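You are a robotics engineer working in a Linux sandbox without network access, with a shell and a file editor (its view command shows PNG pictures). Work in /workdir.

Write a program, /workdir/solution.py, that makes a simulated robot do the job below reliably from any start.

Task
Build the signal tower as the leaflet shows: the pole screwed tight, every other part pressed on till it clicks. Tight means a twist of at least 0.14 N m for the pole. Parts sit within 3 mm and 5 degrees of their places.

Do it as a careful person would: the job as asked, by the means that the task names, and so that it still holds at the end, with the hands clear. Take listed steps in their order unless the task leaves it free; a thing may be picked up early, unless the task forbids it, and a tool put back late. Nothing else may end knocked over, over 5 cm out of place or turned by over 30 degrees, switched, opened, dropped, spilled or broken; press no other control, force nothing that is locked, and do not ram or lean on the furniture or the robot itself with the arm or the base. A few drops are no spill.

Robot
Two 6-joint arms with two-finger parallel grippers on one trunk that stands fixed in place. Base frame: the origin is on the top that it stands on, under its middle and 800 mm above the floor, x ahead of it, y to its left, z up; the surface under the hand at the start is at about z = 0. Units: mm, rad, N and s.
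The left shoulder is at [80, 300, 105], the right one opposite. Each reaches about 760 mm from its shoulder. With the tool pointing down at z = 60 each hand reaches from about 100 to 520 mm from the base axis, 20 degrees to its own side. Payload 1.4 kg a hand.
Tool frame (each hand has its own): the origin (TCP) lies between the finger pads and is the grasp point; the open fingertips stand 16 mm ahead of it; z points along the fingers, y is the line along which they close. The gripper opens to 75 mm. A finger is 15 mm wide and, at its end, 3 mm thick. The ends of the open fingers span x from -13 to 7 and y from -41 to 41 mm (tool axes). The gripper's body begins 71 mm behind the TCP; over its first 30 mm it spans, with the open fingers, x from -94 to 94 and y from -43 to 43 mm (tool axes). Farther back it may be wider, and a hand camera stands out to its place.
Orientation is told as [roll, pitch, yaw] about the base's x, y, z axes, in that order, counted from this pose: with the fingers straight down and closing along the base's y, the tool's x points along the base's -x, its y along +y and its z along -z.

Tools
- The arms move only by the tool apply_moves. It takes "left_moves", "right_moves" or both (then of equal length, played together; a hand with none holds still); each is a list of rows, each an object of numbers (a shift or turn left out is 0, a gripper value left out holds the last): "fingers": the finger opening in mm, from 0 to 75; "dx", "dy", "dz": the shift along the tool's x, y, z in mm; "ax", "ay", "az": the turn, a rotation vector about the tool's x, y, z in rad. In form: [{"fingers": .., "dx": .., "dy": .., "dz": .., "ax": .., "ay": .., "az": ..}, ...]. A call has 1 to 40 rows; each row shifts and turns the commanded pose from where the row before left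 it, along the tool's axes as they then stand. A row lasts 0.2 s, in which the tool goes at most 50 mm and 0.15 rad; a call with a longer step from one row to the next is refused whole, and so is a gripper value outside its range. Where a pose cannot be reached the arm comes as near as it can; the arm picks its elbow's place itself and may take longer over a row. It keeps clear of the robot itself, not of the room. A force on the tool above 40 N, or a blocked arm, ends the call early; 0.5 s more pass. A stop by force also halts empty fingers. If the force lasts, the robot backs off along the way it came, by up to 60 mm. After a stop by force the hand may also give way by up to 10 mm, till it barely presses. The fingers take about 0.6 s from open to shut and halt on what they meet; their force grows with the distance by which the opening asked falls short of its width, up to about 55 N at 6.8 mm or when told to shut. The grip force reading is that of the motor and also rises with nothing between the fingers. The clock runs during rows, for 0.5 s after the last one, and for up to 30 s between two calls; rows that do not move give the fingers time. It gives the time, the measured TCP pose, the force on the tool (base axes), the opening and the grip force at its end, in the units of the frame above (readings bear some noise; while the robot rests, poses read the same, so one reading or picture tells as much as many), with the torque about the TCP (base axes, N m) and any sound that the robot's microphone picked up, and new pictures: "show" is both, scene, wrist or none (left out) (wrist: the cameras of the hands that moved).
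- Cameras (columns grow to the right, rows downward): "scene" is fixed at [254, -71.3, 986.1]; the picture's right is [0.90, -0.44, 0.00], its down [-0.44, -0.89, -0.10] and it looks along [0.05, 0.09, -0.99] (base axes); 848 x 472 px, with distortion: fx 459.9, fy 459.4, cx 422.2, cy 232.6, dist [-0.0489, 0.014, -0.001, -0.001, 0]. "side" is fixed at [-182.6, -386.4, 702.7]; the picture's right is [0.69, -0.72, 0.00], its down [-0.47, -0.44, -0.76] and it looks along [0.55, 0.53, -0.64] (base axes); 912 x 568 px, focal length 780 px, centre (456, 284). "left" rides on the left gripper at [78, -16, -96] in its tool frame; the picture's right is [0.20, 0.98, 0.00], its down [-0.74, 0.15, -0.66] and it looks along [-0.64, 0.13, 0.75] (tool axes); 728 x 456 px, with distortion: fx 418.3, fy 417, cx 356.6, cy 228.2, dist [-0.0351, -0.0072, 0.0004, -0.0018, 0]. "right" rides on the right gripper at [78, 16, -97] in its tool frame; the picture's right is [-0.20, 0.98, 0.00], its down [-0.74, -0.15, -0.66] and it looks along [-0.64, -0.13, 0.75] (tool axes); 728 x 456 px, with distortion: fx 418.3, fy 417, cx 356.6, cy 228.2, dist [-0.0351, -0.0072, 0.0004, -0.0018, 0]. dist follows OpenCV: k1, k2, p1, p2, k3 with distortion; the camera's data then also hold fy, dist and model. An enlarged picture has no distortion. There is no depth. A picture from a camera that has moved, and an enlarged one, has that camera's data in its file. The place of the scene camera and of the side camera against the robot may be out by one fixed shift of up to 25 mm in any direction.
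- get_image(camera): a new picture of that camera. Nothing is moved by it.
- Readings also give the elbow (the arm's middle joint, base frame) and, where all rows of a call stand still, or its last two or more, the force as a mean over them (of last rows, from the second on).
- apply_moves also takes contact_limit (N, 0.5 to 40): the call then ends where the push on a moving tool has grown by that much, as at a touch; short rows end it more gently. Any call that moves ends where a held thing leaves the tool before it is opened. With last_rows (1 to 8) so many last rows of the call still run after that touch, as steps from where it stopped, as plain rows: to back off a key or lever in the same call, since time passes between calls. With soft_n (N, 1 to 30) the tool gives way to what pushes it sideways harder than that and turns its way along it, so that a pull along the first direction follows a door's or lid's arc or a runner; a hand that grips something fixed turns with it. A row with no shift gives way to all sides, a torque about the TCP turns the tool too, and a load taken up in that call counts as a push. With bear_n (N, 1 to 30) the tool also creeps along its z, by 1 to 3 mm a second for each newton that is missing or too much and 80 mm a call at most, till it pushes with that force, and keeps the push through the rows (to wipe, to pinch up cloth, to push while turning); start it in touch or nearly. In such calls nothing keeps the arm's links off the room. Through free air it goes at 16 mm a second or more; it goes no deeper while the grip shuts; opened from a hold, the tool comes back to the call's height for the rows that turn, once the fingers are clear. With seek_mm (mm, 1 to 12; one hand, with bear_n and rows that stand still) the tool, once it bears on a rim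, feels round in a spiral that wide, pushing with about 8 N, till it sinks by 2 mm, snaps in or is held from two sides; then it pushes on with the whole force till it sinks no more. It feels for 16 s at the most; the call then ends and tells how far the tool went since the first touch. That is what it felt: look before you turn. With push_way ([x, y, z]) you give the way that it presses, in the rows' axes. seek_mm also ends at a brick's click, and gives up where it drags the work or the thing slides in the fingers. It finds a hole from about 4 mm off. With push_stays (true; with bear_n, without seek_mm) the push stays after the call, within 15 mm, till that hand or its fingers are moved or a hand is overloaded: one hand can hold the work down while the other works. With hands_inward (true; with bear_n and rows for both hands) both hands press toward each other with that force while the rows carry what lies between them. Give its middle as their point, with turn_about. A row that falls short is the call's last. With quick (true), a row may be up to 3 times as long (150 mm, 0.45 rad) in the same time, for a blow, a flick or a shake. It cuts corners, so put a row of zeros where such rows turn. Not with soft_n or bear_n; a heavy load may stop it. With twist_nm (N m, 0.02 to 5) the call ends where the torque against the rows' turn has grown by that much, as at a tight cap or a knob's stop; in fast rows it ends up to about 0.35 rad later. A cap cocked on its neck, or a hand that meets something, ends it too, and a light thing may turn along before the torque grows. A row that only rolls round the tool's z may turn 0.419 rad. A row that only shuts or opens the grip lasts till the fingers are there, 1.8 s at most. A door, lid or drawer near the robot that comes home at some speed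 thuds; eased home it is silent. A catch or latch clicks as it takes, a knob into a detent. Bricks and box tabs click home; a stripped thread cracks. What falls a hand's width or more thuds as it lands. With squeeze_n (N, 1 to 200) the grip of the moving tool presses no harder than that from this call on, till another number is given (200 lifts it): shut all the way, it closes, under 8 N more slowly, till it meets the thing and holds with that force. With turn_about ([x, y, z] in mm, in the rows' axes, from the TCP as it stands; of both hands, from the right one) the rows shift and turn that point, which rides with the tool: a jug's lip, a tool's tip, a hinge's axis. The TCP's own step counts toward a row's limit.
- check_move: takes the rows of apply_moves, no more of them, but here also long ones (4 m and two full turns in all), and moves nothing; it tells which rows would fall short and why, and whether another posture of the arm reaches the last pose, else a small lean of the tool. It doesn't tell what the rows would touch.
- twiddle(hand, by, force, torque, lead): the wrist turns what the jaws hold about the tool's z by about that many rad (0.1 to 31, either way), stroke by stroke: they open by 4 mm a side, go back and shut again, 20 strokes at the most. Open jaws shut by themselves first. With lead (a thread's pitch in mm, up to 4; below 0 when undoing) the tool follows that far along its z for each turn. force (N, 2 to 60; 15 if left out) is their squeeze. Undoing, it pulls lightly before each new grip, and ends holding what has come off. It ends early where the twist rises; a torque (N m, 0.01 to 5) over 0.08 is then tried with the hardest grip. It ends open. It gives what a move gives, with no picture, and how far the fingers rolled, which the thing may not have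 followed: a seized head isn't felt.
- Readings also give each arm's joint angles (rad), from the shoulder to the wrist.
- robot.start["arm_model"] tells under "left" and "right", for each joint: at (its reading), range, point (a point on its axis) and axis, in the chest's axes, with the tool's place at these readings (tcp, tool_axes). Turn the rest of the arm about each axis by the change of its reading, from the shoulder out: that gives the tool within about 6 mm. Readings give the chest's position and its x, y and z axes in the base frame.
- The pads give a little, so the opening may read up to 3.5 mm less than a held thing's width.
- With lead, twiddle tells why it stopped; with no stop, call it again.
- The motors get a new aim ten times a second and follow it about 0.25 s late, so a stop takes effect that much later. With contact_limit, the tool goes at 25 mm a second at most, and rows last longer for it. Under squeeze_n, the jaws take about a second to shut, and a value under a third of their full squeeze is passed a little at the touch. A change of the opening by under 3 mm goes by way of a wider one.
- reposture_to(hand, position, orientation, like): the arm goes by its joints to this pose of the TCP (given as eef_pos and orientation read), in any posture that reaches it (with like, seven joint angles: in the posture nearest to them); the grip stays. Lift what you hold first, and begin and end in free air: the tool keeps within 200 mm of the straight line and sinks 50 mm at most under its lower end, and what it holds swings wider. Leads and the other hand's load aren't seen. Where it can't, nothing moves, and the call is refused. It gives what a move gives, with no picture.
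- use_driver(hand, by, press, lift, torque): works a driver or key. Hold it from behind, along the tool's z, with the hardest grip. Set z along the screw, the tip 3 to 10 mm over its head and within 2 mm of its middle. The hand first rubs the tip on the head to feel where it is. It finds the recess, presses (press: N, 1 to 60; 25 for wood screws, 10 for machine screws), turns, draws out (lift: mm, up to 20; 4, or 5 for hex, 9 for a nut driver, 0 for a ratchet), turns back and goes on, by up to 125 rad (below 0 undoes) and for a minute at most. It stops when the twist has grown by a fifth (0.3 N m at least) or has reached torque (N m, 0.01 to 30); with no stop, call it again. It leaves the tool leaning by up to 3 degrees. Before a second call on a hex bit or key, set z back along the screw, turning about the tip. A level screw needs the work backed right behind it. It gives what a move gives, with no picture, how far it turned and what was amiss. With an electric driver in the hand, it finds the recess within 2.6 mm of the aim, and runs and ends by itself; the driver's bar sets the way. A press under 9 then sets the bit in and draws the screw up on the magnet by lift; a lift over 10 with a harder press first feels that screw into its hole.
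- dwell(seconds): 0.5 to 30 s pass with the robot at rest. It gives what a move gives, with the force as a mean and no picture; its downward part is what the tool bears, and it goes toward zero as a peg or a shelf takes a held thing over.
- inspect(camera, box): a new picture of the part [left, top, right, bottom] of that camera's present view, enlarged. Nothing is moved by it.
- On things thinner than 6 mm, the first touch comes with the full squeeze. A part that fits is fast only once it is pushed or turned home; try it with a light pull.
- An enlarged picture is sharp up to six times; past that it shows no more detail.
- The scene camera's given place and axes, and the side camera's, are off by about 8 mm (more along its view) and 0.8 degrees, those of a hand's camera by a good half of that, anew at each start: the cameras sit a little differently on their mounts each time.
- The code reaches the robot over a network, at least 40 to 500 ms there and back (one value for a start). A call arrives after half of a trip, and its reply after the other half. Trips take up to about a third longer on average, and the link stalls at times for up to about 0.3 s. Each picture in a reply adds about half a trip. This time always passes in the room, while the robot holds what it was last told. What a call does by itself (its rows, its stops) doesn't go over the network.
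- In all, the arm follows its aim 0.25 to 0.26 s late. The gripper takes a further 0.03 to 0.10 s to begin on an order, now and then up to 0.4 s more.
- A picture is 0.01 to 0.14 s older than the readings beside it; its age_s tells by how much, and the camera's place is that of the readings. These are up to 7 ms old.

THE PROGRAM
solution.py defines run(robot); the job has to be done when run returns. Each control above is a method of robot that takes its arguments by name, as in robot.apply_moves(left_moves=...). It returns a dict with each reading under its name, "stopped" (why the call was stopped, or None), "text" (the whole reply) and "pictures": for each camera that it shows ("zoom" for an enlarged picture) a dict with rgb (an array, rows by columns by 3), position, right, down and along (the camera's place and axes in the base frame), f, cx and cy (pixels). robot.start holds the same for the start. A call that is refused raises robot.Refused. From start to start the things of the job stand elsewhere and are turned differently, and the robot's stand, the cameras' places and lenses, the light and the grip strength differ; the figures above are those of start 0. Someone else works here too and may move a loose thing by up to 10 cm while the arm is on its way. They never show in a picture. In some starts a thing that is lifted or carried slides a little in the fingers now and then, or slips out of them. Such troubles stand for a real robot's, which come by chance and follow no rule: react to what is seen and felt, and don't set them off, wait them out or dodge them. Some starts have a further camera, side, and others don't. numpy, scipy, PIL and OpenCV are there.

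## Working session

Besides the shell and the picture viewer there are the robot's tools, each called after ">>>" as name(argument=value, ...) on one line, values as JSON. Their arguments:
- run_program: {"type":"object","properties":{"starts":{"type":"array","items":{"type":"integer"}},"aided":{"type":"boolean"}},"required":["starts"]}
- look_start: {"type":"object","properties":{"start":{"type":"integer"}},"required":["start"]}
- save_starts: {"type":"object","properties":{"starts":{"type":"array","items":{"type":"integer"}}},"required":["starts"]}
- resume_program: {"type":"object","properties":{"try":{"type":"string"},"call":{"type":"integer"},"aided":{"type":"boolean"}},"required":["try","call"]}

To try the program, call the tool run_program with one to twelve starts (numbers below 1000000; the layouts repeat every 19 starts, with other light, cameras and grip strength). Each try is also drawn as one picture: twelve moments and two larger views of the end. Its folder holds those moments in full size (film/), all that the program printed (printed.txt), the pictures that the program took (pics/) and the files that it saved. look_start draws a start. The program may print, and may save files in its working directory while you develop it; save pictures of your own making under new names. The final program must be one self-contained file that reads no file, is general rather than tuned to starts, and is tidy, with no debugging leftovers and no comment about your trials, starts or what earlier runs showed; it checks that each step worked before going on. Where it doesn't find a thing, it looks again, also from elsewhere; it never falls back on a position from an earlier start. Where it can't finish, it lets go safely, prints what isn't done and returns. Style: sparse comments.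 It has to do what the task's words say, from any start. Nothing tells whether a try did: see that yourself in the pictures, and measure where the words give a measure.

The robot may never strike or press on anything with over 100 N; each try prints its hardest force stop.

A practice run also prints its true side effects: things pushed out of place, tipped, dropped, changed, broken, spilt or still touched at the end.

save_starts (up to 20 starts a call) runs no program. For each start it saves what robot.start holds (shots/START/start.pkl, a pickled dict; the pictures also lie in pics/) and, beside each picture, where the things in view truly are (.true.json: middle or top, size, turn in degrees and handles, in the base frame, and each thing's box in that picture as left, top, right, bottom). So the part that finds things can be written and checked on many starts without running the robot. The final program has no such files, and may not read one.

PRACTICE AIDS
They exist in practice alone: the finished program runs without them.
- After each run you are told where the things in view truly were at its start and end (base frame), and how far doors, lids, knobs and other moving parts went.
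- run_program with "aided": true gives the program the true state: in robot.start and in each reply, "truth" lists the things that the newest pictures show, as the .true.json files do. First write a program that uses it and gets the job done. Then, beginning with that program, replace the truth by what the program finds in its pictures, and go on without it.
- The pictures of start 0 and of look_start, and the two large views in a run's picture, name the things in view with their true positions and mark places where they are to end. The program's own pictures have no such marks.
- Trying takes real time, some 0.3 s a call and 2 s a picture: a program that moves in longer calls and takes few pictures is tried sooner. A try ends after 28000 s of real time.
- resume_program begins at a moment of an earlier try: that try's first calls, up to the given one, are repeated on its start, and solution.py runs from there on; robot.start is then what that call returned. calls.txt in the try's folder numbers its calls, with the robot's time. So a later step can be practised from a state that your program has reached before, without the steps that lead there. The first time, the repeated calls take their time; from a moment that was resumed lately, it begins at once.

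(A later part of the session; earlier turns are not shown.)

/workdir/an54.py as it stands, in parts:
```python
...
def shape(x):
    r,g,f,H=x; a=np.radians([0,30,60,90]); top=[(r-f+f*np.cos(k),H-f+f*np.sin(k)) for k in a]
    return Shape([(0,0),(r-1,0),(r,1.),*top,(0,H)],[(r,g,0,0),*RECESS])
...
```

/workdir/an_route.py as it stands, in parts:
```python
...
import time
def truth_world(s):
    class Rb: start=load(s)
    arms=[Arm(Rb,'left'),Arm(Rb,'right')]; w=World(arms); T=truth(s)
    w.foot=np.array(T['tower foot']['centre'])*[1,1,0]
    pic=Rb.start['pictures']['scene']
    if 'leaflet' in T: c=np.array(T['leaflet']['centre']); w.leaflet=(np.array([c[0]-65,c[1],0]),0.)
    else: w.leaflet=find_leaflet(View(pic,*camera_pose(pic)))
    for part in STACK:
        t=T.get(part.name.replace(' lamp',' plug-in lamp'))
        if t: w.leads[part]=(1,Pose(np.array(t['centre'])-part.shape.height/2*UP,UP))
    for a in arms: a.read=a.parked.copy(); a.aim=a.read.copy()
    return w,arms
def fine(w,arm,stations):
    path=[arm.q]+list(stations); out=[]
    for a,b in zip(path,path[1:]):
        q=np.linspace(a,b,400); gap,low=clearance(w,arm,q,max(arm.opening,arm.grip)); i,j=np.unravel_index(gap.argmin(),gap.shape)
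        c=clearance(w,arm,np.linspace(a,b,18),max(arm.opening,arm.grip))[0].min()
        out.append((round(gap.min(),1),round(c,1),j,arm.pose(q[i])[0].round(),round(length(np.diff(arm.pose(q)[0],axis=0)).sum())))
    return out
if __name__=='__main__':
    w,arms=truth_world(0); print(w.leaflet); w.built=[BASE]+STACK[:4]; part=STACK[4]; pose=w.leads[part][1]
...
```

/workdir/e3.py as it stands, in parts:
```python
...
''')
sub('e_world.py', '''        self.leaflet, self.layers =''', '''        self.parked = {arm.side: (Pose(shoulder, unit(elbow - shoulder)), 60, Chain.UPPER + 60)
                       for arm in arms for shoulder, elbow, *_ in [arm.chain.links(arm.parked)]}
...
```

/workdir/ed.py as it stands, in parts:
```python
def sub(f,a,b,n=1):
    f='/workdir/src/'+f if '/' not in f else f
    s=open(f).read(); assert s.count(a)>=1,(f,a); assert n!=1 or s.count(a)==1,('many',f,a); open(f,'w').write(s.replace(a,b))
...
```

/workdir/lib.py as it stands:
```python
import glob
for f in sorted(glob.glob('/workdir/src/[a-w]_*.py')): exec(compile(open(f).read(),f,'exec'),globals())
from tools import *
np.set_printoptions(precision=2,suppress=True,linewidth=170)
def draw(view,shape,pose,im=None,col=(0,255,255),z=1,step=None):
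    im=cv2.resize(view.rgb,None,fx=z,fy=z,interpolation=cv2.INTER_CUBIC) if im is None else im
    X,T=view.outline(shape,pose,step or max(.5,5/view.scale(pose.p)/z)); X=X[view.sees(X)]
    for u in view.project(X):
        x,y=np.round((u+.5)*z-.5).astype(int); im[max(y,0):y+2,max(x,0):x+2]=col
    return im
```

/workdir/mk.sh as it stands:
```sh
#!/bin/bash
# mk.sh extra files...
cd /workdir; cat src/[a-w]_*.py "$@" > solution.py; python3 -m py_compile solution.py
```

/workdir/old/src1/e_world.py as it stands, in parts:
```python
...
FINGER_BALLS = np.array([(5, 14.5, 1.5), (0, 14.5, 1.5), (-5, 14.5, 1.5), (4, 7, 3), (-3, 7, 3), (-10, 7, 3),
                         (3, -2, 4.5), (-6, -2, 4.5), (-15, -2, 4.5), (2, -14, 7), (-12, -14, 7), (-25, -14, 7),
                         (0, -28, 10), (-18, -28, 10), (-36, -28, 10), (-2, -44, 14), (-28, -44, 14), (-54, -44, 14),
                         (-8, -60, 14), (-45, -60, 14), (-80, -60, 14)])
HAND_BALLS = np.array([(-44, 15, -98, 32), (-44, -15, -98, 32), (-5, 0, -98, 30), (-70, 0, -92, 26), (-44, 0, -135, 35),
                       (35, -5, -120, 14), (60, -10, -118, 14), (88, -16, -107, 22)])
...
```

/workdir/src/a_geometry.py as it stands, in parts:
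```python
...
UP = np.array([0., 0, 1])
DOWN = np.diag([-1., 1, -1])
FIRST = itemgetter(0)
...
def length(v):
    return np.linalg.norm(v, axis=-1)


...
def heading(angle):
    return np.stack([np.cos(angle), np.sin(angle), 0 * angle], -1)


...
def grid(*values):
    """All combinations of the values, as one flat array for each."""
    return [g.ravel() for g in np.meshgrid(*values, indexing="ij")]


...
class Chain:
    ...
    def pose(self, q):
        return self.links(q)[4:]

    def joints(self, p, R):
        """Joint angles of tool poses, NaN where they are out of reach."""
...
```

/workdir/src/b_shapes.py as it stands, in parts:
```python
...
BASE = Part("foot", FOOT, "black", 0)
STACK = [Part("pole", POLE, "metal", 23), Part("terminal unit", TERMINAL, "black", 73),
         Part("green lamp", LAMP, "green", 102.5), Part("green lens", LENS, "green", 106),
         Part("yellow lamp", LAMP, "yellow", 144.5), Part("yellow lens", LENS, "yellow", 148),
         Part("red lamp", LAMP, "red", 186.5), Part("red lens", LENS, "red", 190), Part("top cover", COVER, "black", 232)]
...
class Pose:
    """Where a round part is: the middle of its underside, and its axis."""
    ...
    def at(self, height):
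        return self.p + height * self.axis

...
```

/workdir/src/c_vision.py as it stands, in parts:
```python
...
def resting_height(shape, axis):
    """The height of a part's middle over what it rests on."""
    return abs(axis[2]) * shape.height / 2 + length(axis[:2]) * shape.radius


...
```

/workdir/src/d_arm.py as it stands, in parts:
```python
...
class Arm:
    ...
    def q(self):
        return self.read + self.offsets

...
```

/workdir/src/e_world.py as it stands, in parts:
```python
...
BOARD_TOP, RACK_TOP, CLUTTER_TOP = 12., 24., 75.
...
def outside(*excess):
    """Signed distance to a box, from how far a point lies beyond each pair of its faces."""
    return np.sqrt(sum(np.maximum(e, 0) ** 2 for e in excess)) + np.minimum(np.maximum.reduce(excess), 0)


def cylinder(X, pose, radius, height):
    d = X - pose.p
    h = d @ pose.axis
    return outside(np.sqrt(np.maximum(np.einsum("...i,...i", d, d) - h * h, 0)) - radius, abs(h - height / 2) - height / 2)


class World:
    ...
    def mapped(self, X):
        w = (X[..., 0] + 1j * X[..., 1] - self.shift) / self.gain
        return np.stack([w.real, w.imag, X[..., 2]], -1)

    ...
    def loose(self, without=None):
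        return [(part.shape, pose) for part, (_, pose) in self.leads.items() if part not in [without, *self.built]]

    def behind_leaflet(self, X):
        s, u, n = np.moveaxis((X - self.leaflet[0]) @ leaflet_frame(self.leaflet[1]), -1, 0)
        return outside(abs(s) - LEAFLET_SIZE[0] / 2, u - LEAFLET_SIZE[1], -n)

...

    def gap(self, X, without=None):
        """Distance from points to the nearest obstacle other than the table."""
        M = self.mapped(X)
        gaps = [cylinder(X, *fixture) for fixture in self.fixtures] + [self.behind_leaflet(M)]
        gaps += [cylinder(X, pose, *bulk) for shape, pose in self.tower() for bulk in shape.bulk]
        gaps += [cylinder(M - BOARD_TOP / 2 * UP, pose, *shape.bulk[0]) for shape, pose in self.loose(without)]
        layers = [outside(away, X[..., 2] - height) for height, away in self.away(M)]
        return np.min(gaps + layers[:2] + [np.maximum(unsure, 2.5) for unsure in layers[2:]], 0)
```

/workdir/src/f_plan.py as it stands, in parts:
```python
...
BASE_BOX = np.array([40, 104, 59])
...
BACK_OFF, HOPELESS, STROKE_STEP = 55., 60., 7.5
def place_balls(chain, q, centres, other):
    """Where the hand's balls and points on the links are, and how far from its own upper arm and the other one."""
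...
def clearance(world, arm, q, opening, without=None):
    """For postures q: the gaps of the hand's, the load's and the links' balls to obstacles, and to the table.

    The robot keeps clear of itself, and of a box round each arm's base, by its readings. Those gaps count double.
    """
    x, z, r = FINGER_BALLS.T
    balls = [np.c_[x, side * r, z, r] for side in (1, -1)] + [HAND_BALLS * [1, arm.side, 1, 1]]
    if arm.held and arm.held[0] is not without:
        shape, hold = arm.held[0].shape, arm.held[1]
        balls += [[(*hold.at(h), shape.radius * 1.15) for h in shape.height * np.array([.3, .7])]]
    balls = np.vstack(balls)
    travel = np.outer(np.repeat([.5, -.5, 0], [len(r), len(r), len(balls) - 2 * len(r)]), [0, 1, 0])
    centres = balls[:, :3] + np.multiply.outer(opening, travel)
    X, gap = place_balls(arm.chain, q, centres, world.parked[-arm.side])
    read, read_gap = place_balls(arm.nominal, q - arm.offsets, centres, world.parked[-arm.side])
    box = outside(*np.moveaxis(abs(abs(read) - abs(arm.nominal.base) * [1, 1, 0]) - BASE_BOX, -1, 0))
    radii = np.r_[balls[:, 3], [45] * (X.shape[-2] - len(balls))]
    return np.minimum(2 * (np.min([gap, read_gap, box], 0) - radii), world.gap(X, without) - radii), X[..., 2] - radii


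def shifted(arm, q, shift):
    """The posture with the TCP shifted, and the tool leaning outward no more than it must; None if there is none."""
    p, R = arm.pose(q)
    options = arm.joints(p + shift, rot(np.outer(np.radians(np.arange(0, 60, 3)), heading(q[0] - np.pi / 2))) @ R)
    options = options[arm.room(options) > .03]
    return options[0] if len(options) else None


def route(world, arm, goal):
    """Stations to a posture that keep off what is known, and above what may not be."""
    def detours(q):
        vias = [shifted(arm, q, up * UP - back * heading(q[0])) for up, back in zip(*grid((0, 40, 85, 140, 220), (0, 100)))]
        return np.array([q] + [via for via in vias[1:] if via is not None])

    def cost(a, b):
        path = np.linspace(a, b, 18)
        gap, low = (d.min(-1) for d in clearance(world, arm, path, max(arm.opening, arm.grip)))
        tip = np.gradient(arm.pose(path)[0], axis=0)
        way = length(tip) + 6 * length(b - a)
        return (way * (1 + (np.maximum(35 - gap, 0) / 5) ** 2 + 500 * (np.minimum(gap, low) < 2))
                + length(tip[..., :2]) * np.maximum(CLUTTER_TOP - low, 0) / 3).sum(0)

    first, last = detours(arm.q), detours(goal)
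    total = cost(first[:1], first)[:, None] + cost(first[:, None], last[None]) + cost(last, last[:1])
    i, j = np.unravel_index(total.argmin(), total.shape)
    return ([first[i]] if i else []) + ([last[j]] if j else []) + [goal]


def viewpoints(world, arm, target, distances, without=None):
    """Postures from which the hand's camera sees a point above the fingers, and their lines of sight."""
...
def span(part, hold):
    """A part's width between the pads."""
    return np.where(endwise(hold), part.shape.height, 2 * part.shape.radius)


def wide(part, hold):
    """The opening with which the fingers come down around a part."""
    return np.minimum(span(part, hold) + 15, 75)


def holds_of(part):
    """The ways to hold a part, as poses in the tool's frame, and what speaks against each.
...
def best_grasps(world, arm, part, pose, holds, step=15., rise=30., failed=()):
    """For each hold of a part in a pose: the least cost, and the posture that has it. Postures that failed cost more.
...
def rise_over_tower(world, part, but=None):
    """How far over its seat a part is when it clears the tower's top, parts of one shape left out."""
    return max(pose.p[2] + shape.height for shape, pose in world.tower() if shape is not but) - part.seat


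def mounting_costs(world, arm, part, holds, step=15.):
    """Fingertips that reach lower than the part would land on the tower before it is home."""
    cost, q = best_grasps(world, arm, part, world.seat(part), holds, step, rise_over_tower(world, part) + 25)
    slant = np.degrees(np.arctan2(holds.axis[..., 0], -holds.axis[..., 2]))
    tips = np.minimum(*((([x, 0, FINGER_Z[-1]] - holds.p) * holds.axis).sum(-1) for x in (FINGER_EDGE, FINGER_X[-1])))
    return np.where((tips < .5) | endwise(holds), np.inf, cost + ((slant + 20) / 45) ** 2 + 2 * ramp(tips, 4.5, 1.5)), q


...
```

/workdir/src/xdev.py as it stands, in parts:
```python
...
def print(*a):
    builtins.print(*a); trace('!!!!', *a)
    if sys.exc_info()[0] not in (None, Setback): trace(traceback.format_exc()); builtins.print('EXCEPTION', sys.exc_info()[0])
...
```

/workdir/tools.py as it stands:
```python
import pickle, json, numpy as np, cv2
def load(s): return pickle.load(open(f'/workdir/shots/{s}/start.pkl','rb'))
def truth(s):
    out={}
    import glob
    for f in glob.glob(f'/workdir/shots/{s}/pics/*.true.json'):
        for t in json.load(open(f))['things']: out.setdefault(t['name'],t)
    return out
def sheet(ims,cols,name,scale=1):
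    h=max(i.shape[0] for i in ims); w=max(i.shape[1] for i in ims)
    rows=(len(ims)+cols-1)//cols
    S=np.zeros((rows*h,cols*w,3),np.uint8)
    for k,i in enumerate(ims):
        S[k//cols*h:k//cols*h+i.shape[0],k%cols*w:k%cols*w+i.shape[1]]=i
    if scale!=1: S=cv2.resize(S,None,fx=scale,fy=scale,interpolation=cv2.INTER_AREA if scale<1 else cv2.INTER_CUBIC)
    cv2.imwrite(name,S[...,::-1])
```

>>> resume_program(try="034_start114", call=532)

```text
start 114: the program ran to its end; ended at 1078 s after 3 calls; force stops 0; side effects: none; picture: runs/037_start114/film.png
truly, at the start (base frame, mm): tower foot middle [422.0, 96.0, 17.0], turned 156.0 degrees; pole middle [354.0, 350.0, 31.0], turned 30.0 degrees; terminal unit middle [384.0, 261.0, 31.0], turned 152.0 degrees; green plug-in lamp middle [511.0, 297.0, 16.0], turned -23.0 degrees; green lens middle [264.0, -108.0, 36.0], turned -26.0 degrees; yellow plug-in lamp middle [208.0, 257.0, 16.0], turned 136.0 degrees; yellow lens middle [288.0, -199.0, 36.0], turned 37.0 degrees; red plug-in lamp middle [300.0, 199.0, 28.0], turned -123.0 degrees; red lens middle [400.0, -50.0, 24.0], turned 45.0 degrees; top cover middle [252.0, 327.0, 21.0], turned -19.0 degrees; clear spacer middle [390.0, -295.0, 16.0], turned -90.0 degrees; clear spacer middle [390.0, -295.0, 9.0], turned -90.0 degrees; white diode module middle [390.0, -351.0, 25.0], turned -90.0 degrees; resistor module middle [363.0, -323.0, 10.0], turned 0.0 degrees; lamp board middle [360.0, 266.0, 12.0], turned -90.0 degrees; power lead middle [355.0, -250.0, 10.0]
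truly, at the end (base frame, mm): tower foot middle [422.0, 96.0, 17.0], turned 156.0 degrees; pole middle [477.0, 150.0, 13.0], turned 59.0 degrees; terminal unit middle [421.0, 97.0, 42.0], turned 124.0 degrees; green plug-in lamp middle [421.0, 97.0, 69.0], turned -50.0 degrees; green lens middle [137.0, 931.0, 24.0], turned -158.0 degrees; yellow plug-in lamp middle [208.0, 257.0, 16.0], turned 136.0 degrees; yellow lens middle [288.0, -199.0, 36.0], turned 37.0 degrees; red plug-in lamp middle [300.0, 199.0, 28.0], turned -123.0 degrees; red lens middle [400.0, -50.0, 24.0], turned 45.0 degrees; top cover middle [252.0, 327.0, 21.0], turned -19.0 degrees; fan switch module middle [251.0, 590.0, 16.0], turned -90.0 degrees; speed knob middle [251.0, 534.0, 25.0], turned to -0.0 degrees (shut 0.0, open 180.0); speed control module middle [251.0, 534.0, 10.0], turned -90.0 degrees; battery block middle [279.0, 632.0, 16.0], turned -90.0 degrees; three-stud link middle [307.0, 590.0, 16.0], turned -90.0 degrees; three-stud link middle [279.0, 506.0, 16.0], turned 0.0 degrees
truly, parts that move: speed knob turns from 0 (shut) to 180 (open) degrees: -0 at the start, -0 to -0 on the way, -0 at the end
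time_s 1077.0
left_eef_pos [66.9, 622.4, 231.0]
left_joint angles [-1.55, -0.253, 0.0, 1.749, 0.909, 1.573, 0.002]
right_eef_pos [136.9, -564.3, 438.5]
right_orientation [-0.045, -1.075, -1.253]
right_joint angles [-1.267, -0.176, 0.0, 0.873, 1.37, 1.602, -0.007]
right_elbow [52.9, -275.2, 363.3]
right_wrist_force [0.9, -0.2, 1.0]
stopped None
```

```bash
cd /workdir && ./mk.sh
```

```text
(no output)
```

```bash
cd /workdir && export OMP_NUM_THREADS=1 OPENBLAS_NUM_THREADS=1 && cat > an_route2.py <<'E'
from an_route import *
w,arms=truth_world(0); w.leaflet=(np.array([561.,63,0]),0.); w.built=[BASE]+STACK[:4]; arm=arms[1]
def Q(p,o): return arm.nominal.joints(np.array(p),Rotation.from_euler('xyz',o).as_matrix()@DOWN)
a=Q([182.7,260.1,67.5],[-0.314,-0.698,1.513]); m=Q([136.9,-564.3,438.5],[-0.045,-1.075,-1.253]); m0=Q([484.0,10.2,204.5],[-0.227,-0.81,0.738])
print(a,m,m0)
arm.read=a; arm.opening=arm.grip=61.
r=route(w,arm,arm.parked); print('back',[arm.pose(x)[0].round() for x in r], r); [print('    ',x) for x in fine(w,arm,r)]
def detours(q):
    vias=[((up,back),shifted(arm,q,up*UP-back*heading(q[0]))) for up,back in zip(*grid((0,40,85,140,220),(0,100)))]
    return [((0,0),q)]+[v for v in vias[1:] if v[1] is not None]
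out=[]
for n1,f in detours(a):
    for n2,l in detours(arm.parked):
        path=np.linspace(f,l,300); d=length(path-m).min(); out.append((d,n1,n2,f,l))
for d,n1,n2,f,l in sorted(out,key=FIRST)[:6]:
    print(round(d,3),np.array(n1),np.array(n2)); [print('    ',x) for x in fine(w,arm,[f,l])]
E
python3 an_route2.py
```

```text
[ 1.44  0.75  1.16  0.51 -0.26  0.06] [-1.27 -0.18  0.87  1.37 -0.03  0.01] [ 0.7   0.45  1.13  0.74 -0.2   0.03]
back [array([  65., -525.,  451.]), array([  67., -625.,  231.])] [array([-1.55, -0.28,  0.85,  1.46,  0.  ,  0.  ]), array([-1.55, -0.25,  1.75,  0.9 ,  0.  ,  0.  ])]
     (np.float64(-6.8), np.float64(-6.7), np.int64(24), array([401., 137., 151.]), 1394)
     (np.float64(37.2), np.float64(37.2), np.int64(58), array([  65., -525.,  451.]), 249)
0.01 [0 0] [220 100]
     (np.float64(-6.7), np.float64(-6.7), np.int64(54), array([183., 260.,  67.]), 0)
     (np.float64(-6.8), np.float64(-6.7), np.int64(24), array([401., 137., 151.]), 1394)
0.024 [40  0] [220 100]
     (np.float64(-6.7), np.float64(-6.7), np.int64(54), array([183., 260.,  70.]), 40)
     (np.float64(-6.5), np.float64(-6.5), np.int64(54), array([183., 260., 108.]), 1359)
0.055 [140 100] [220 100]
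     (np.float64(-10.0), np.float64(-10.0), np.int64(55), array([178., 224., 132.]), 173)
     (np.float64(-10.0), np.float64(-10.0), np.int64(56), array([169., 161., 207.]), 1125)
0.056 [85  0] [220 100]
     (np.float64(-10.8), np.float64(-10.8), np.int64(51), array([183., 260., 152.]), 86)
     (np.float64(-10.8), np.float64(-10.8), np.int64(51), array([183., 260., 152.]), 1324)
0.058 [ 85 100] [220 100]
     (np.float64(-10.0), np.float64(-10.0), np.int64(55), array([178., 224., 107.]), 132)
     (np.float64(-10.0), np.float64(-10.0), np.int64(56), array([169., 161., 152.]), 1168)
0.06 [220   0] [220 100]
     (np.float64(-10.0), np.float64(-10.0), np.int64(55), array([183., 264., 273.]), 222)
     (np.float64(-9.9), np.float64(-9.9), np.int64(55), array([183., 260., 288.]), 1262)
```

```bash
cd /workdir && export OMP_NUM_THREADS=1 OPENBLAS_NUM_THREADS=1
cat > an_route3.py <<'E'
# builds a set of (world, arm, start, goal) cases for the route planner
from an_route import *
import sys
rng=np.random.default_rng(int(sys.argv[1])); cases=[]; t0=time.time()
while time.time()-t0<420:
    s=int(rng.integers(19)); w,arms=truth_world(s); n=int(rng.integers(9)); w.built=[BASE]+STACK[:n]; part=STACK[n]; shape=part.shape
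    spot=np.r_[rng.uniform(140,520),rng.uniform(-300,400),0]
    if w.gap(spot+20*UP,part)<shape.radius+3: continue
    axis=UP if rng.random()<.5 else heading(np.array(rng.uniform(0,6.28)))
    pose=Pose(spot+resting_height(shape,axis)*UP-shape.height/2*axis,axis); w.leads[part]=(1,pose)
    holds,own=holds_of(part)
    for ai,arm in enumerate(arms):
        cost,q=best_grasps(w,arm,part,pose,holds,30.); mc,mq=mounting_costs(w,arm,part,holds,30.)
        tot=cost+own+np.minimum(mc,20); h=tot.argmin()
        if tot[h]>80: continue
        hold=Pose(holds.p[h],holds.axis[h]); p,R=arm.pose(q[h]); before=arm.joints(p-BACK_OFF*R[:,2],R); lifted=arm.joints(p+30*UP,R)
        def add(tag,a,b,opening,held=False,built=n): cases.append((s,built,n,pose.p,pose.axis,ai,tag,a,b,float(opening),held and (hold.p,hold.axis)))
        add('park>pre',arm.parked,before,wide(part,hold)); add('pre>park',before,arm.parked,wide(part,hold))
        vq,_=viewpoints(w,arm,pose.at(shape.height/2),(190,230,290),part)
        if len(vq):
            v=vq[rng.integers(len(vq))]; add('park>view',arm.parked,v,75); add('view>pre',v,before,75); add('view>view',v,vq[rng.integers(len(vq))],75)
        if mc[h]<30:
            P,M=arm.pose(mq[h]); over=arm.joints(P+(rise_over_tower(w,part)+20)*UP,M)
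            add('carry',lifted,over,span(part,hold),True); add('home>park',arm.joints(P-BACK_OFF*M[:,2],M),arm.parked,wide(part,hold),built=n+1)
pickle.dump(cases,open(f'routes{sys.argv[1]}.pkl','wb')); print(len(cases))
E
python3 an_route3.py 1 & python3 an_route3.py 2; wait
```

```text
6824
6835
```

```bash
cd /workdir && export OMP_NUM_THREADS=1 OPENBLAS_NUM_THREADS=1 && cat ed.py && grep -n "clearance(\|\.gap(\|fixtures" src/[a-w]_*.py && python3 - <<'E'
from ed import *
sub('e_world.py','''    def gap(self, X, without=None):
        """Distance from points to the nearest obstacle other than the table."""
        M = self.mapped(X)
        gaps = [cylinder(X, *fixture) for fixture in self.fixtures] + [self.behind_leaflet(M)]
        gaps += [cylinder(X, pose, *bulk) for shape, pose in self.tower() for bulk in shape.bulk]
''','''    def tall_gap(self, X):
        """Distance from points to the tower or the leaflet."""
        tower = [cylinder(X, pose, *bulk) for shape, pose in self.tower() for bulk in shape.bulk]
        return np.min(tower + [self.behind_leaflet(self.mapped(X))], 0)

    def gap(self, X, without=None):
        """Distance from points to the nearest obstacle other than the table."""
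        M = self.mapped(X)
        gaps = [cylinder(X, *fixture) for fixture in self.fixtures] + [self.tall_gap(X)]
''') if 0 else None
E
cat > an_route4.py <<'E'
# scores a source tree's route() on the cases, with fine sampling against things (not the robot)
import sys, glob, time
from tools import *
for f in sorted(glob.glob(f'/workdir/{sys.argv[1]}/[a-w]_*.py')): exec(compile(open(f).read(),f,'exec'),globals())
np.set_printoptions(precision=2,suppress=True,linewidth=170)
src=open('an_route.py').read(); exec(src[src.index('def truth_world'):src.index('def fine')])
cases=[c for k in (1,2) for c in pickle.load(open(f'routes{k}.pkl','rb')) if not np.isnan(np.r_[c[7],c[8]]).any()]
W={}
def setup(c):
    s,built,n,p,axis,ai,tag,a,b,opening,held=c
    if s not in W: w,arms=truth_world(s); W[s]=w,arms,dict(w.leads)
    w,arms,leads=W[s]; w.leads=dict(leads); w.built=[BASE]+STACK[:built]; arm=arms[ai]; arm.read=a; arm.opening=arm.grip=opening
    w.leads[STACK[n]]=(1,Pose(p,axis)); arm.held=None
    if held: arm.held=STACK[n],Pose(*held); w.leads.pop(STACK[n])
    return w,arm,b
def things(w,arm,q):
    x,z,r=FINGER_BALLS.T
    balls=[np.c_[x,side*(r+arm.opening/2),z,r] for side in (1,-1)]+[HAND_BALLS*[1,arm.side,1,1]]
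    if arm.held: sh,hold=arm.held[0].shape,arm.held[1]; balls+=[[(*hold.at(h),sh.radius*1.15) for h in sh.height*np.array([.3,.7])]]
    balls=np.vstack(balls); X,own=place_balls(arm.chain,q,balls[:,:3],w.parked[-arm.side]); radii=np.r_[balls[:,3],[45]*(X.shape[-2]-len(balls))]
    g=[w.behind_leaflet(X)]+[cylinder(X,pose,*b) for sh,pose in w.tower() for b in sh.bulk]+[cylinder(X,pose,*sh.bulk[0]) for sh,pose in w.loose()]+[X[...,2]]
    box=outside(*np.moveaxis(abs(abs(X)-abs(arm.nominal.base)*[1,1,0])-BASE_BOX,-1,0))
    return (np.min(g,0)-radii).min(-1),(np.min([own,box]+[cylinder(X,*f) for f in w.fixtures],0)-radii).min(-1)
def score(c):
    w,arm,b=setup(c); t=time.time(); path=[arm.q]+route(w,arm,b); t=time.time()-t
    q=np.vstack([np.linspace(u,v,int(abs(u-v).max()*70)+3) for u,v in zip(path,path[1:])]); g,own=things(w,arm,q)
    return g.min(),min(g[0],g[-1]),own.min(),min(own[0],own[-1]),length(np.diff(arm.pose(q)[0],axis=0)).sum(),t
if __name__=='__main__':
    ids=pickle.load(open(sys.argv[2],'rb')) if sys.argv[2].endswith('pkl') else range(int(sys.argv[2]),int(sys.argv[3]))
    out={i:score(cases[i]) for i in ids}; pickle.dump(out,open(f'rs_{sys.argv[1]}_{sys.argv[2].split(".")[0]}.out','wb'))
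    A=np.array(list(out.values()))
    print(sys.argv[1],len(A),'of',len(cases),'hit',((A[:,0]<0)&(A[:,0]<A[:,1]-2)).sum(),'<5',((A[:,0]<5)&(A[:,0]<A[:,1]-2)).sum(),'<10',((A[:,0]<10)&(A[:,0]<A[:,1]-2)).sum(),'<20',((A[:,0]<20)&(A[:,0]<A[:,1]-2)).sum(),
          'own<0',((A[:,2]<0)&(A[:,2]<A[:,3]-2)).sum(),'len',A[:,4].mean().round(),'t',A[:,5].mean().round(2))
E
(timeout 560 python3 an_route4.py src_034 0 2500 &  timeout 560 python3 an_route4.py src_034 2500 5000; wait)
```

```text
def sub(f,a,b,n=1):
    f='/workdir/src/'+f if '/' not in f else f
    s=open(f).read(); assert s.count(a)>=1,(f,a); assert n!=1 or s.count(a)==1,('many',f,a); open(f,'w').write(s.replace(a,b))
def between(f,a,b,new):
    f='/workdir/src/'+f if '/' not in f else f
    s=open(f).read(); i=s.index(a); j=len(s) if b is None else s.index(b,i+1); open(f,'w').write(s[:i]+new+s[j:])
src/e_world.py:97:        self.fixtures = [(Pose(np.zeros(3), UP), 65, 900)]
src/e_world.py:98:        self.fixtures += [(Pose(arm.chain.base * [1, 1, 0], UP), 40, 150) for arm in arms]
src/e_world.py:188:        gaps = [cylinder(X, *fixture) for fixture in self.fixtures] + [self.behind_leaflet(M)]
src/f_plan.py:34:def clearance(world, arm, q, opening, without=None):
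src/f_plan.py:51:    return np.minimum(2 * (np.min([gap, read_gap, box], 0) - radii), world.gap(X, without) - radii), X[..., 2] - radii
src/f_plan.py:70:        gap, low = (d.min(-1) for d in clearance(world, arm, path, max(arm.opening, arm.grip)))
src/f_plan.py:91:    gaps, heights = clearance(world, arm, q, 75.)
src/f_plan.py:93:    fine = (gaps.min(-1) > 25) & (heights.min(-1) > CLUTTER_TOP - 10) & (world.gap(ray, without).min(-1) > 12)
src/f_plan.py:112:    gaps = np.min(clearance(world, arm, postures[fine], arm.opening if arm.held else arm.grip), (0, 2))
src/f_plan.py:166:    gaps, heights = clearance(world, arm, q[:, fine], np.ravel(wide(part, holds))[np.nonzero(fine)[0]], part)
src/f_plan.py:203:    room = np.min([world.gap(spots + z * UP, part) for z in (2, 40)], 0)
src/g_build.py:128:                    pose = score > .35 and world.gap(guess.at(half), part) > -10 and self.inspect(part, guess)
src_034 2500 of 13659 hit 1 <5 2 <10 5 <20 27 own<0 4 len 610.0 t 0.08
src_034 2500 of 13659 hit 3 <5 3 <10 5 <20 14 own<0 5 len 605.0 t 0.08
```

```bash
cd /workdir && export OMP_NUM_THREADS=1 OPENBLAS_NUM_THREADS=1 && python3 - <<'E'
from ed import *
sub('e_world.py','''    def gap(self, X, without=None):
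        """Distance from points to the nearest obstacle other than the table."""
        M = self.mapped(X)
        gaps = [cylinder(X, *fixture) for fixture in self.fixtures] + [self.behind_leaflet(M)]
''','''    def fixture_gap(self, X):
        return np.min([cylinder(X, *fixture) for fixture in self.fixtures], 0)

    def thing_gap(self, X, without=None):
        M = self.mapped(X)
        gaps = [self.behind_leaflet(M)]
''')
sub('e_world.py','''for unsure in layers[2:]], 0)
''','''for unsure in layers[2:]], 0)

    def gap(self, X, without=None):
        """Distance from points to the nearest obstacle other than the table."""
        return np.minimum(self.fixture_gap(X), self.thing_gap(X, without))
''')
sub('f_plan.py',"the gaps of the hand's, the load's and the links' balls to obstacles, and to the table.","the gaps of the hand's, the load's and the links' balls to the robot, to things, and to the table.")
sub('f_plan.py','''    return np.minimum(2 * (np.min([gap, read_gap, box], 0) - radii), world.gap(X, without) - radii), X[..., 2] - radii
''','''    own = np.minimum(2 * (np.min([gap, read_gap, box], 0) - radii), world.fixture_gap(X) - radii)
    return np.array([own, world.thing_gap(X, without) - radii, X[..., 2] - radii])
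''')
sub('f_plan.py','''    """Stations to a posture that keep off what is known, and above what may not be."""
''','''    """Stations to a posture that keep off what is known, and above what may not be.

    The robot guards itself but not the things around it, so touching those weighs far more.
    """
''')
sub('f_plan.py','''        path = np.linspace(a, b, 18)
        gap, low = (d.min(-1) for d in clearance(world, arm, path, max(arm.opening, arm.grip)))
''','''        path = np.linspace(a, b, 12 + int(18 * abs(b - a).max()))
        own, gap, low = clearance(world, arm, path, max(arm.opening, arm.grip)).min(-1)
''')
sub('f_plan.py','''        way = length(tip) + 6 * length(b - a)
        return (way * (1 + (np.maximum(35 - gap, 0) / 5) ** 2 + 500 * (np.minimum(gap, low) < 2))
                + length(tip[..., :2]) * np.maximum(CLUTTER_TOP - low, 0) / 3).sum(0)
''','''        way = length(tip) + 108 * length(b - a) / len(path)
        near = (np.maximum(35 - own, 0) / 5) ** 2 + (np.maximum(35 - gap, 0) / 5) ** 3
        return (way * (1 + near + 500 * (own < 2) + 20000 * (np.minimum(gap, low) < 2))
                + length(tip[..., :2]) * np.maximum(CLUTTER_TOP - low, 0) / 3).sum(0)
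''')
sub('f_plan.py','''    gaps, heights = clearance(world, arm, q, 75.)
''','''    own, gap, low = clearance(world, arm, q, 75.).min(-1)
''')
sub('f_plan.py','''    fine = (gaps.min(-1) > 25) & (heights.min(-1) > CLUTTER_TOP - 10) &''','''    fine = (np.minimum(own, gap) > 25) & (low > CLUTTER_TOP - 10) &''')
sub('f_plan.py','''    gaps = np.min(clearance(world, arm, postures[fine], arm.opening if arm.held else arm.grip), (0, 2))
''','''    gaps = clearance(world, arm, postures[fine], arm.opening if arm.held else arm.grip).min((0, 2))
''')
sub('f_plan.py','''    gaps, heights = clearance(world, arm, q[:, fine], np.ravel(wide(part, holds))[np.nonzero(fine)[0]], part)
    gaps = np.minimum(gaps, heights - floor)
''','''    own, gaps, heights = clearance(world, arm, q[:, fine], np.ravel(wide(part, holds))[np.nonzero(fine)[0]], part)
    gaps = np.min([own, gaps, heights - floor], 0)
''')
E
python3 an_route2.py | head -8
(timeout 560 python3 an_route4.py src 0 2500 &  timeout 560 python3 an_route4.py src 2500 5000; wait)
```

```text
[ 1.44  0.75  1.16  0.51 -0.26  0.06] [-1.27 -0.18  0.87  1.37 -0.03  0.01] [ 0.7   0.45  1.13  0.74 -0.2   0.03]
back [array([183., 260., 108.]), array([  65., -525.,  451.]), array([  67., -625.,  231.])] [array([ 1.44,  0.75,  1.01,  0.67, -0.26,  0.06]), array([-1.55, -0.28,  0.85,  1.46,  0.  ,  0.  ]), array([-1.55, -0.25,  1.75,  0.9 ,  0.  ,  0.  ])]Traceback (most recent call last):
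  File "/workdir/an_route2.py", line 7, in <module>
    r=route(w,arm,arm.parked); print('back',[arm.pose(x)[0].round() for x in r], r); [print('    ',x) for x in fine(w,arm,r)]
                                                                                                               ~~~~^^^^^^^^^
  File "/workdir/an_route.py", line 18, in fine
    q=np.linspace(a,b,400); gap,low=clearance(w,arm,q,max(arm.opening,arm.grip)); i,j=np.unravel_index(gap.argmin(),gap.shape)
                            ^^^^^^^
ValueError: too many values to unpack (expected 2)
```

```bash
cd /workdir && export OMP_NUM_THREADS=1 OPENBLAS_NUM_THREADS=1 && sed -i 's/gap,low=clearance(w,arm,q,max/_,gap,low=clearance(w,arm,q,max/; s/max(arm.opening,arm.grip))\[0\].min()/max(arm.opening,arm.grip))[1].min()/' an_route.py && python3 an_route2.py | head -6
(nohup python3 an_route4.py src 0 2500 > r0.txt 2>&1 &  nohup python3 an_route4.py src 2500 5000 > r1.txt 2>&1; wait); cat r0.txt r1.txt
```

```text
[ 1.44  0.75  1.16  0.51 -0.26  0.06] [-1.27 -0.18  0.87  1.37 -0.03  0.01] [ 0.7   0.45  1.13  0.74 -0.2   0.03]
back [array([183., 260., 108.]), array([  65., -525.,  451.]), array([  67., -625.,  231.])] [array([ 1.44,  0.75,  1.01,  0.67, -0.26,  0.06]), array([-1.55, -0.28,  0.85,  1.46,  0.  ,  0.  ]), array([-1.55, -0.25,  1.75,  0.9 ,  0.  ,  0.  ])]
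     (np.float64(22.3), np.float64(22.3), np.int64(21), array([183., 260.,  67.]), 40)
     (np.float64(18.0), np.float64(23.6), np.int64(21), array([385., 143., 180.]), 1359)
     (np.float64(230.0), np.float64(230.0), np.int64(58), array([  65., -525.,  451.]), 249)
0.01 [0 0] [220 100]
Still running in the background as job /tmp/bash_jobs.1000/859040a77d6a (pid 2228).
```

```bash
cd /workdir && export OMP_NUM_THREADS=1 OPENBLAS_NUM_THREADS=1 && cat r0.txt r1.txt && cat > an_route5.py <<'E'
import pickle, numpy as np, sys
def L(n): return {**pickle.load(open(f'rs_{n}_0.out','rb')),**pickle.load(open(f'rs_{n}_2500.out','rb'))}
o,n=L('src_034'),L('src')
cases=[c for k in (1,2) for c in pickle.load(open(f'routes{k}.pkl','rb')) if not np.isnan(np.r_[c[7],c[8]]).any()]
ids=[]
for i in o:
    a,b=np.round(o[i]),np.round(n[i])
    if any((x[0]<15 and x[0]<x[1]-2) or (x[2]<0 and x[2]<x[3]-2) for x in (a,b)):
        c=cases[i]; print(i,c[0],c[1],c[3].round(),c[5],c[6],a[:5],b[:5]); ids.append(i)
pickle.dump(ids,open('hard.pkl','wb'))
E
python3 an_route5.py
```

```text
src 2500 of 13659 hit 1 <5 2 <10 4 <20 10 own<0 6 len 615.0 t 0.24
src 2500 of 13659 hit 1 <5 1 <10 2 <20 4 own<0 3 len 609.0 t 0.24
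554 10 5 [249.  -1.  24.] 0 view>pre [ 33.  33. -16.  38. 133.] [ 33.  33. -15.  38.  99.]
555 10 5 [249.  -1.  24.] 0 view>view [ 70.  70. -26.  38. 203.] [ 70.  70. -26.  38. 203.]
688 17 2 [190.  23.   8.] 1 park>pre [  14.   32.   18.   18. 1042.] [  32.   32.   17.   18. 1034.]
689 17 2 [190.  23.   8.] 1 pre>park [  14.   32.   18.   18. 1042.] [  32.   32.   17.   18. 1034.]
707 13 8 [ 384. -113.   25.] 0 park>pre [  12.   20.   34.   38. 1310.] [  12.   20.   34.   38. 1310.]
708 13 8 [ 384. -113.   25.] 0 pre>park [  12.   20.   34.   38. 1310.] [  12.   20.   34.   38. 1310.]
1048 7 3 [ 128. -172.   24.] 0 view>pre [ 33.  33.  -9.  38. 184.] [ 33.  33.  -7.  38. 151.]
1205 18 0 [ 169. -295.   12.] 0 view>pre [14. 18. 15. 15. 63.] [14. 18. 15. 15. 63.]
1257 15 4 [195.  88.   8.] 1 park>pre [  13.   25.   20.   20. 1123.] [  25.   25.   17.   20. 1146.]
1258 15 4 [195.  88.   8.] 1 pre>park [  13.   25.   20.   20. 1123.] [  25.   25.   17.   20. 1146.]
1265 16 6 [189. 102.   8.] 0 view>pre [ -0.  -0.  36.  36. 104.] [ -0.  -0.  -2.  36. 362.]
1268 16 7 [189. 102.   8.] 0 home>park [  13.   30.   13.   13. 1041.] [  30.   30.   13.   13. 1200.]
1352 8 2 [287. 191.  25.] 0 home>park [   9.   27.   16.   16. 1144.] [  27.   27.   15.   16. 1020.]
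1764 4 5 [261. 388.   0.] 1 park>view [  13.   61.   27.   28. 1589.] [  40.   61.   25.   28. 1275.]
1962 17 7 [136. -36.  24.] 0 park>pre [   6.   14.    7.   12. 1251.] [   6.   14.    7.   12. 1251.]
1963 17 7 [136. -36.  24.] 0 pre>park [   6.   14.    7.   12. 1251.] [   6.   14.    7.   12. 1251.]
1965 17 7 [136. -36.  24.] 0 view>pre [ 5. 14. -9. 12. 42.] [ 5. 14. -9. 12. 42.]
2043 18 6 [173. 166.   8.] 0 view>pre [ -5.  -5.   5.  36. 294.] [ -5.  -5.  -1.  36. 430.]
2462 14 7 [153.  44.   8.] 1 home>park [  13.   30.   17.   17. 1038.] [  30.   30.   16.   17. 1136.]
2625 5 8 [252. -66.  25.] 0 view>pre [  6.  12.  38.  38. 438.] [  6.  12.  38.  38. 438.]
3112 3 5 [ 185. -174.   24.] 0 view>view [ 29.  29.  -2.  27. 508.] [ 29.  29.  -2.  27. 508.]
3145 6 7 [ 198. -294.    8.] 1 home>park [  11.   30.   16.   16. 1085.] [  30.   30.   15.   16. 1094.]
3228 2 6 [176.  68.   8.] 1 view>pre [ 36.  36.  -6.  38. 183.] [ 36.  36.  -6.  38. 183.]
3632 16 2 [328. 375.  25.] 0 home>park [   9.   27.    8.    8. 1159.] [  27.   27.    7.    8. 1034.]
4140 1 7 [ 291. -134.   24.] 0 view>pre [ 12.  22.   3.   3. 144.] [ 22.  22.   3.   3. 152.]
4348 2 1 [ 235. -154.   25.] 0 view>pre [ 35.  35. -29.   9. 265.] [ 35.  35. -17.   9. 509.]
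4567 14 7 [239.  96.   0.] 1 park>pre [-5.000e+00  2.600e+01 -3.900e+01 -1.000e+00  1.041e+03] [ 2.600e+01  2.600e+01 -2.000e+00 -1.000e+00  1.296e+03]
4568 14 7 [239.  96.   0.] 1 pre>park [-5.000e+00  2.600e+01 -3.900e+01 -1.000e+00  1.041e+03] [ 2.600e+01  2.600e+01 -2.000e+00 -1.000e+00  1.296e+03]
4624 10 4 [385. 221.   8.] 1 view>pre [-33.  -4.  43.  43. 148.] [-29.  -4.  43.  43.  84.]
```

```bash
cd /workdir && cat > look_only.py <<'E'
def run(robot):
    r = robot.start
    for h in ("left", "right"):
        print(h, *(r.get(h + k) for k in ("_eef_pos", "_orientation", "_wrist_force", "_opening", "_gripper_force")))
    print(r["time_s"], r["stopped"], [l for l in r["text"].split("\n") if "heard" in l])
    robot.get_image(camera="side")
E
cp look_only.py solution.py
```

```text
(no output)
```

>>> resume_program(try="034_start114", call=353)

```text
start 114: the program ran to its end; ended at 608 s after 1 calls; force stops 0; side effects: tw green is still touched; picture: runs/038_start114/film.png
truly, at the start (base frame, mm): tower foot middle [422.0, 96.0, 17.0], turned 156.0 degrees; pole middle [354.0, 350.0, 31.0], turned 30.0 degrees; terminal unit middle [384.0, 261.0, 31.0], turned 152.0 degrees; green plug-in lamp middle [511.0, 297.0, 16.0], turned -23.0 degrees; green lens middle [264.0, -108.0, 36.0], turned -26.0 degrees; yellow plug-in lamp middle [208.0, 257.0, 16.0], turned 136.0 degrees; yellow lens middle [288.0, -199.0, 36.0], turned 37.0 degrees; red plug-in lamp middle [300.0, 199.0, 28.0], turned -123.0 degrees; red lens middle [400.0, -50.0, 24.0], turned 45.0 degrees; top cover middle [252.0, 327.0, 21.0], turned -19.0 degrees; clear spacer middle [390.0, -295.0, 16.0], turned -90.0 degrees; clear spacer middle [390.0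, -295.0, 9.0], turned -90.0 degrees; white diode module middle [390.0, -351.0, 25.0], turned -90.0 degrees; resistor module middle [363.0, -323.0, 10.0], turned 0.0 degrees; lamp board middle [360.0, 266.0, 12.0], turned -90.0 degrees; power lead middle [355.0, -250.0, 10.0]
truly, at the end (base frame, mm): tower foot middle [422.0, 96.0, 17.0], turned 156.0 degrees; pole middle [477.0, 150.0, 13.0], turned 59.0 degrees; terminal unit middle [421.0, 97.0, 42.0], turned 124.0 degrees; green plug-in lamp middle [421.0, 97.0, 69.0], turned -50.0 degrees; green lens middle [394.0, 107.0, 192.0], turned 13.0 degrees; yellow plug-in lamp middle [208.0, 257.0, 16.0], turned 136.0 degrees; yellow lens middle [288.0, -199.0, 36.0], turned 37.0 degrees; red plug-in lamp middle [300.0, 199.0, 28.0], turned -123.0 degrees; red lens middle [400.0, -50.0, 24.0], turned 45.0 degrees; top cover middle [252.0, 327.0, 21.0], turned -19.0 degrees; lamp board middle [360.0, 266.0, 12.0], turned -90.0 degrees; leaflet middle [626.0, 63.0, 133.0], turned -90.0 degrees; lens board middle [363.0, -153.0, 8.0], turned -91.0 degrees; fuse module middle [222.0, -379.0, 9.0], turned -90.0 degrees; green diode module middle [279.0, 394.0, 9.0], turned 180.0 degrees; buzzer module middle [278.0, -407.0, 9.0], turned -180.0 degrees
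left [395.8, 108.0, 198.1] [0.04, -0.344, -0.572] [0.7, -0.9, 0.5] 49.2 55.1
right [67.2, -622.9, 228.4] [0.002, -0.726, -1.557] [0.5, 0.1, 0.3] 75.2 0.1
608.0 None []
```

```bash
cd /workdir && ./mk.sh src/xdev.py
```

```text
(no output)
```

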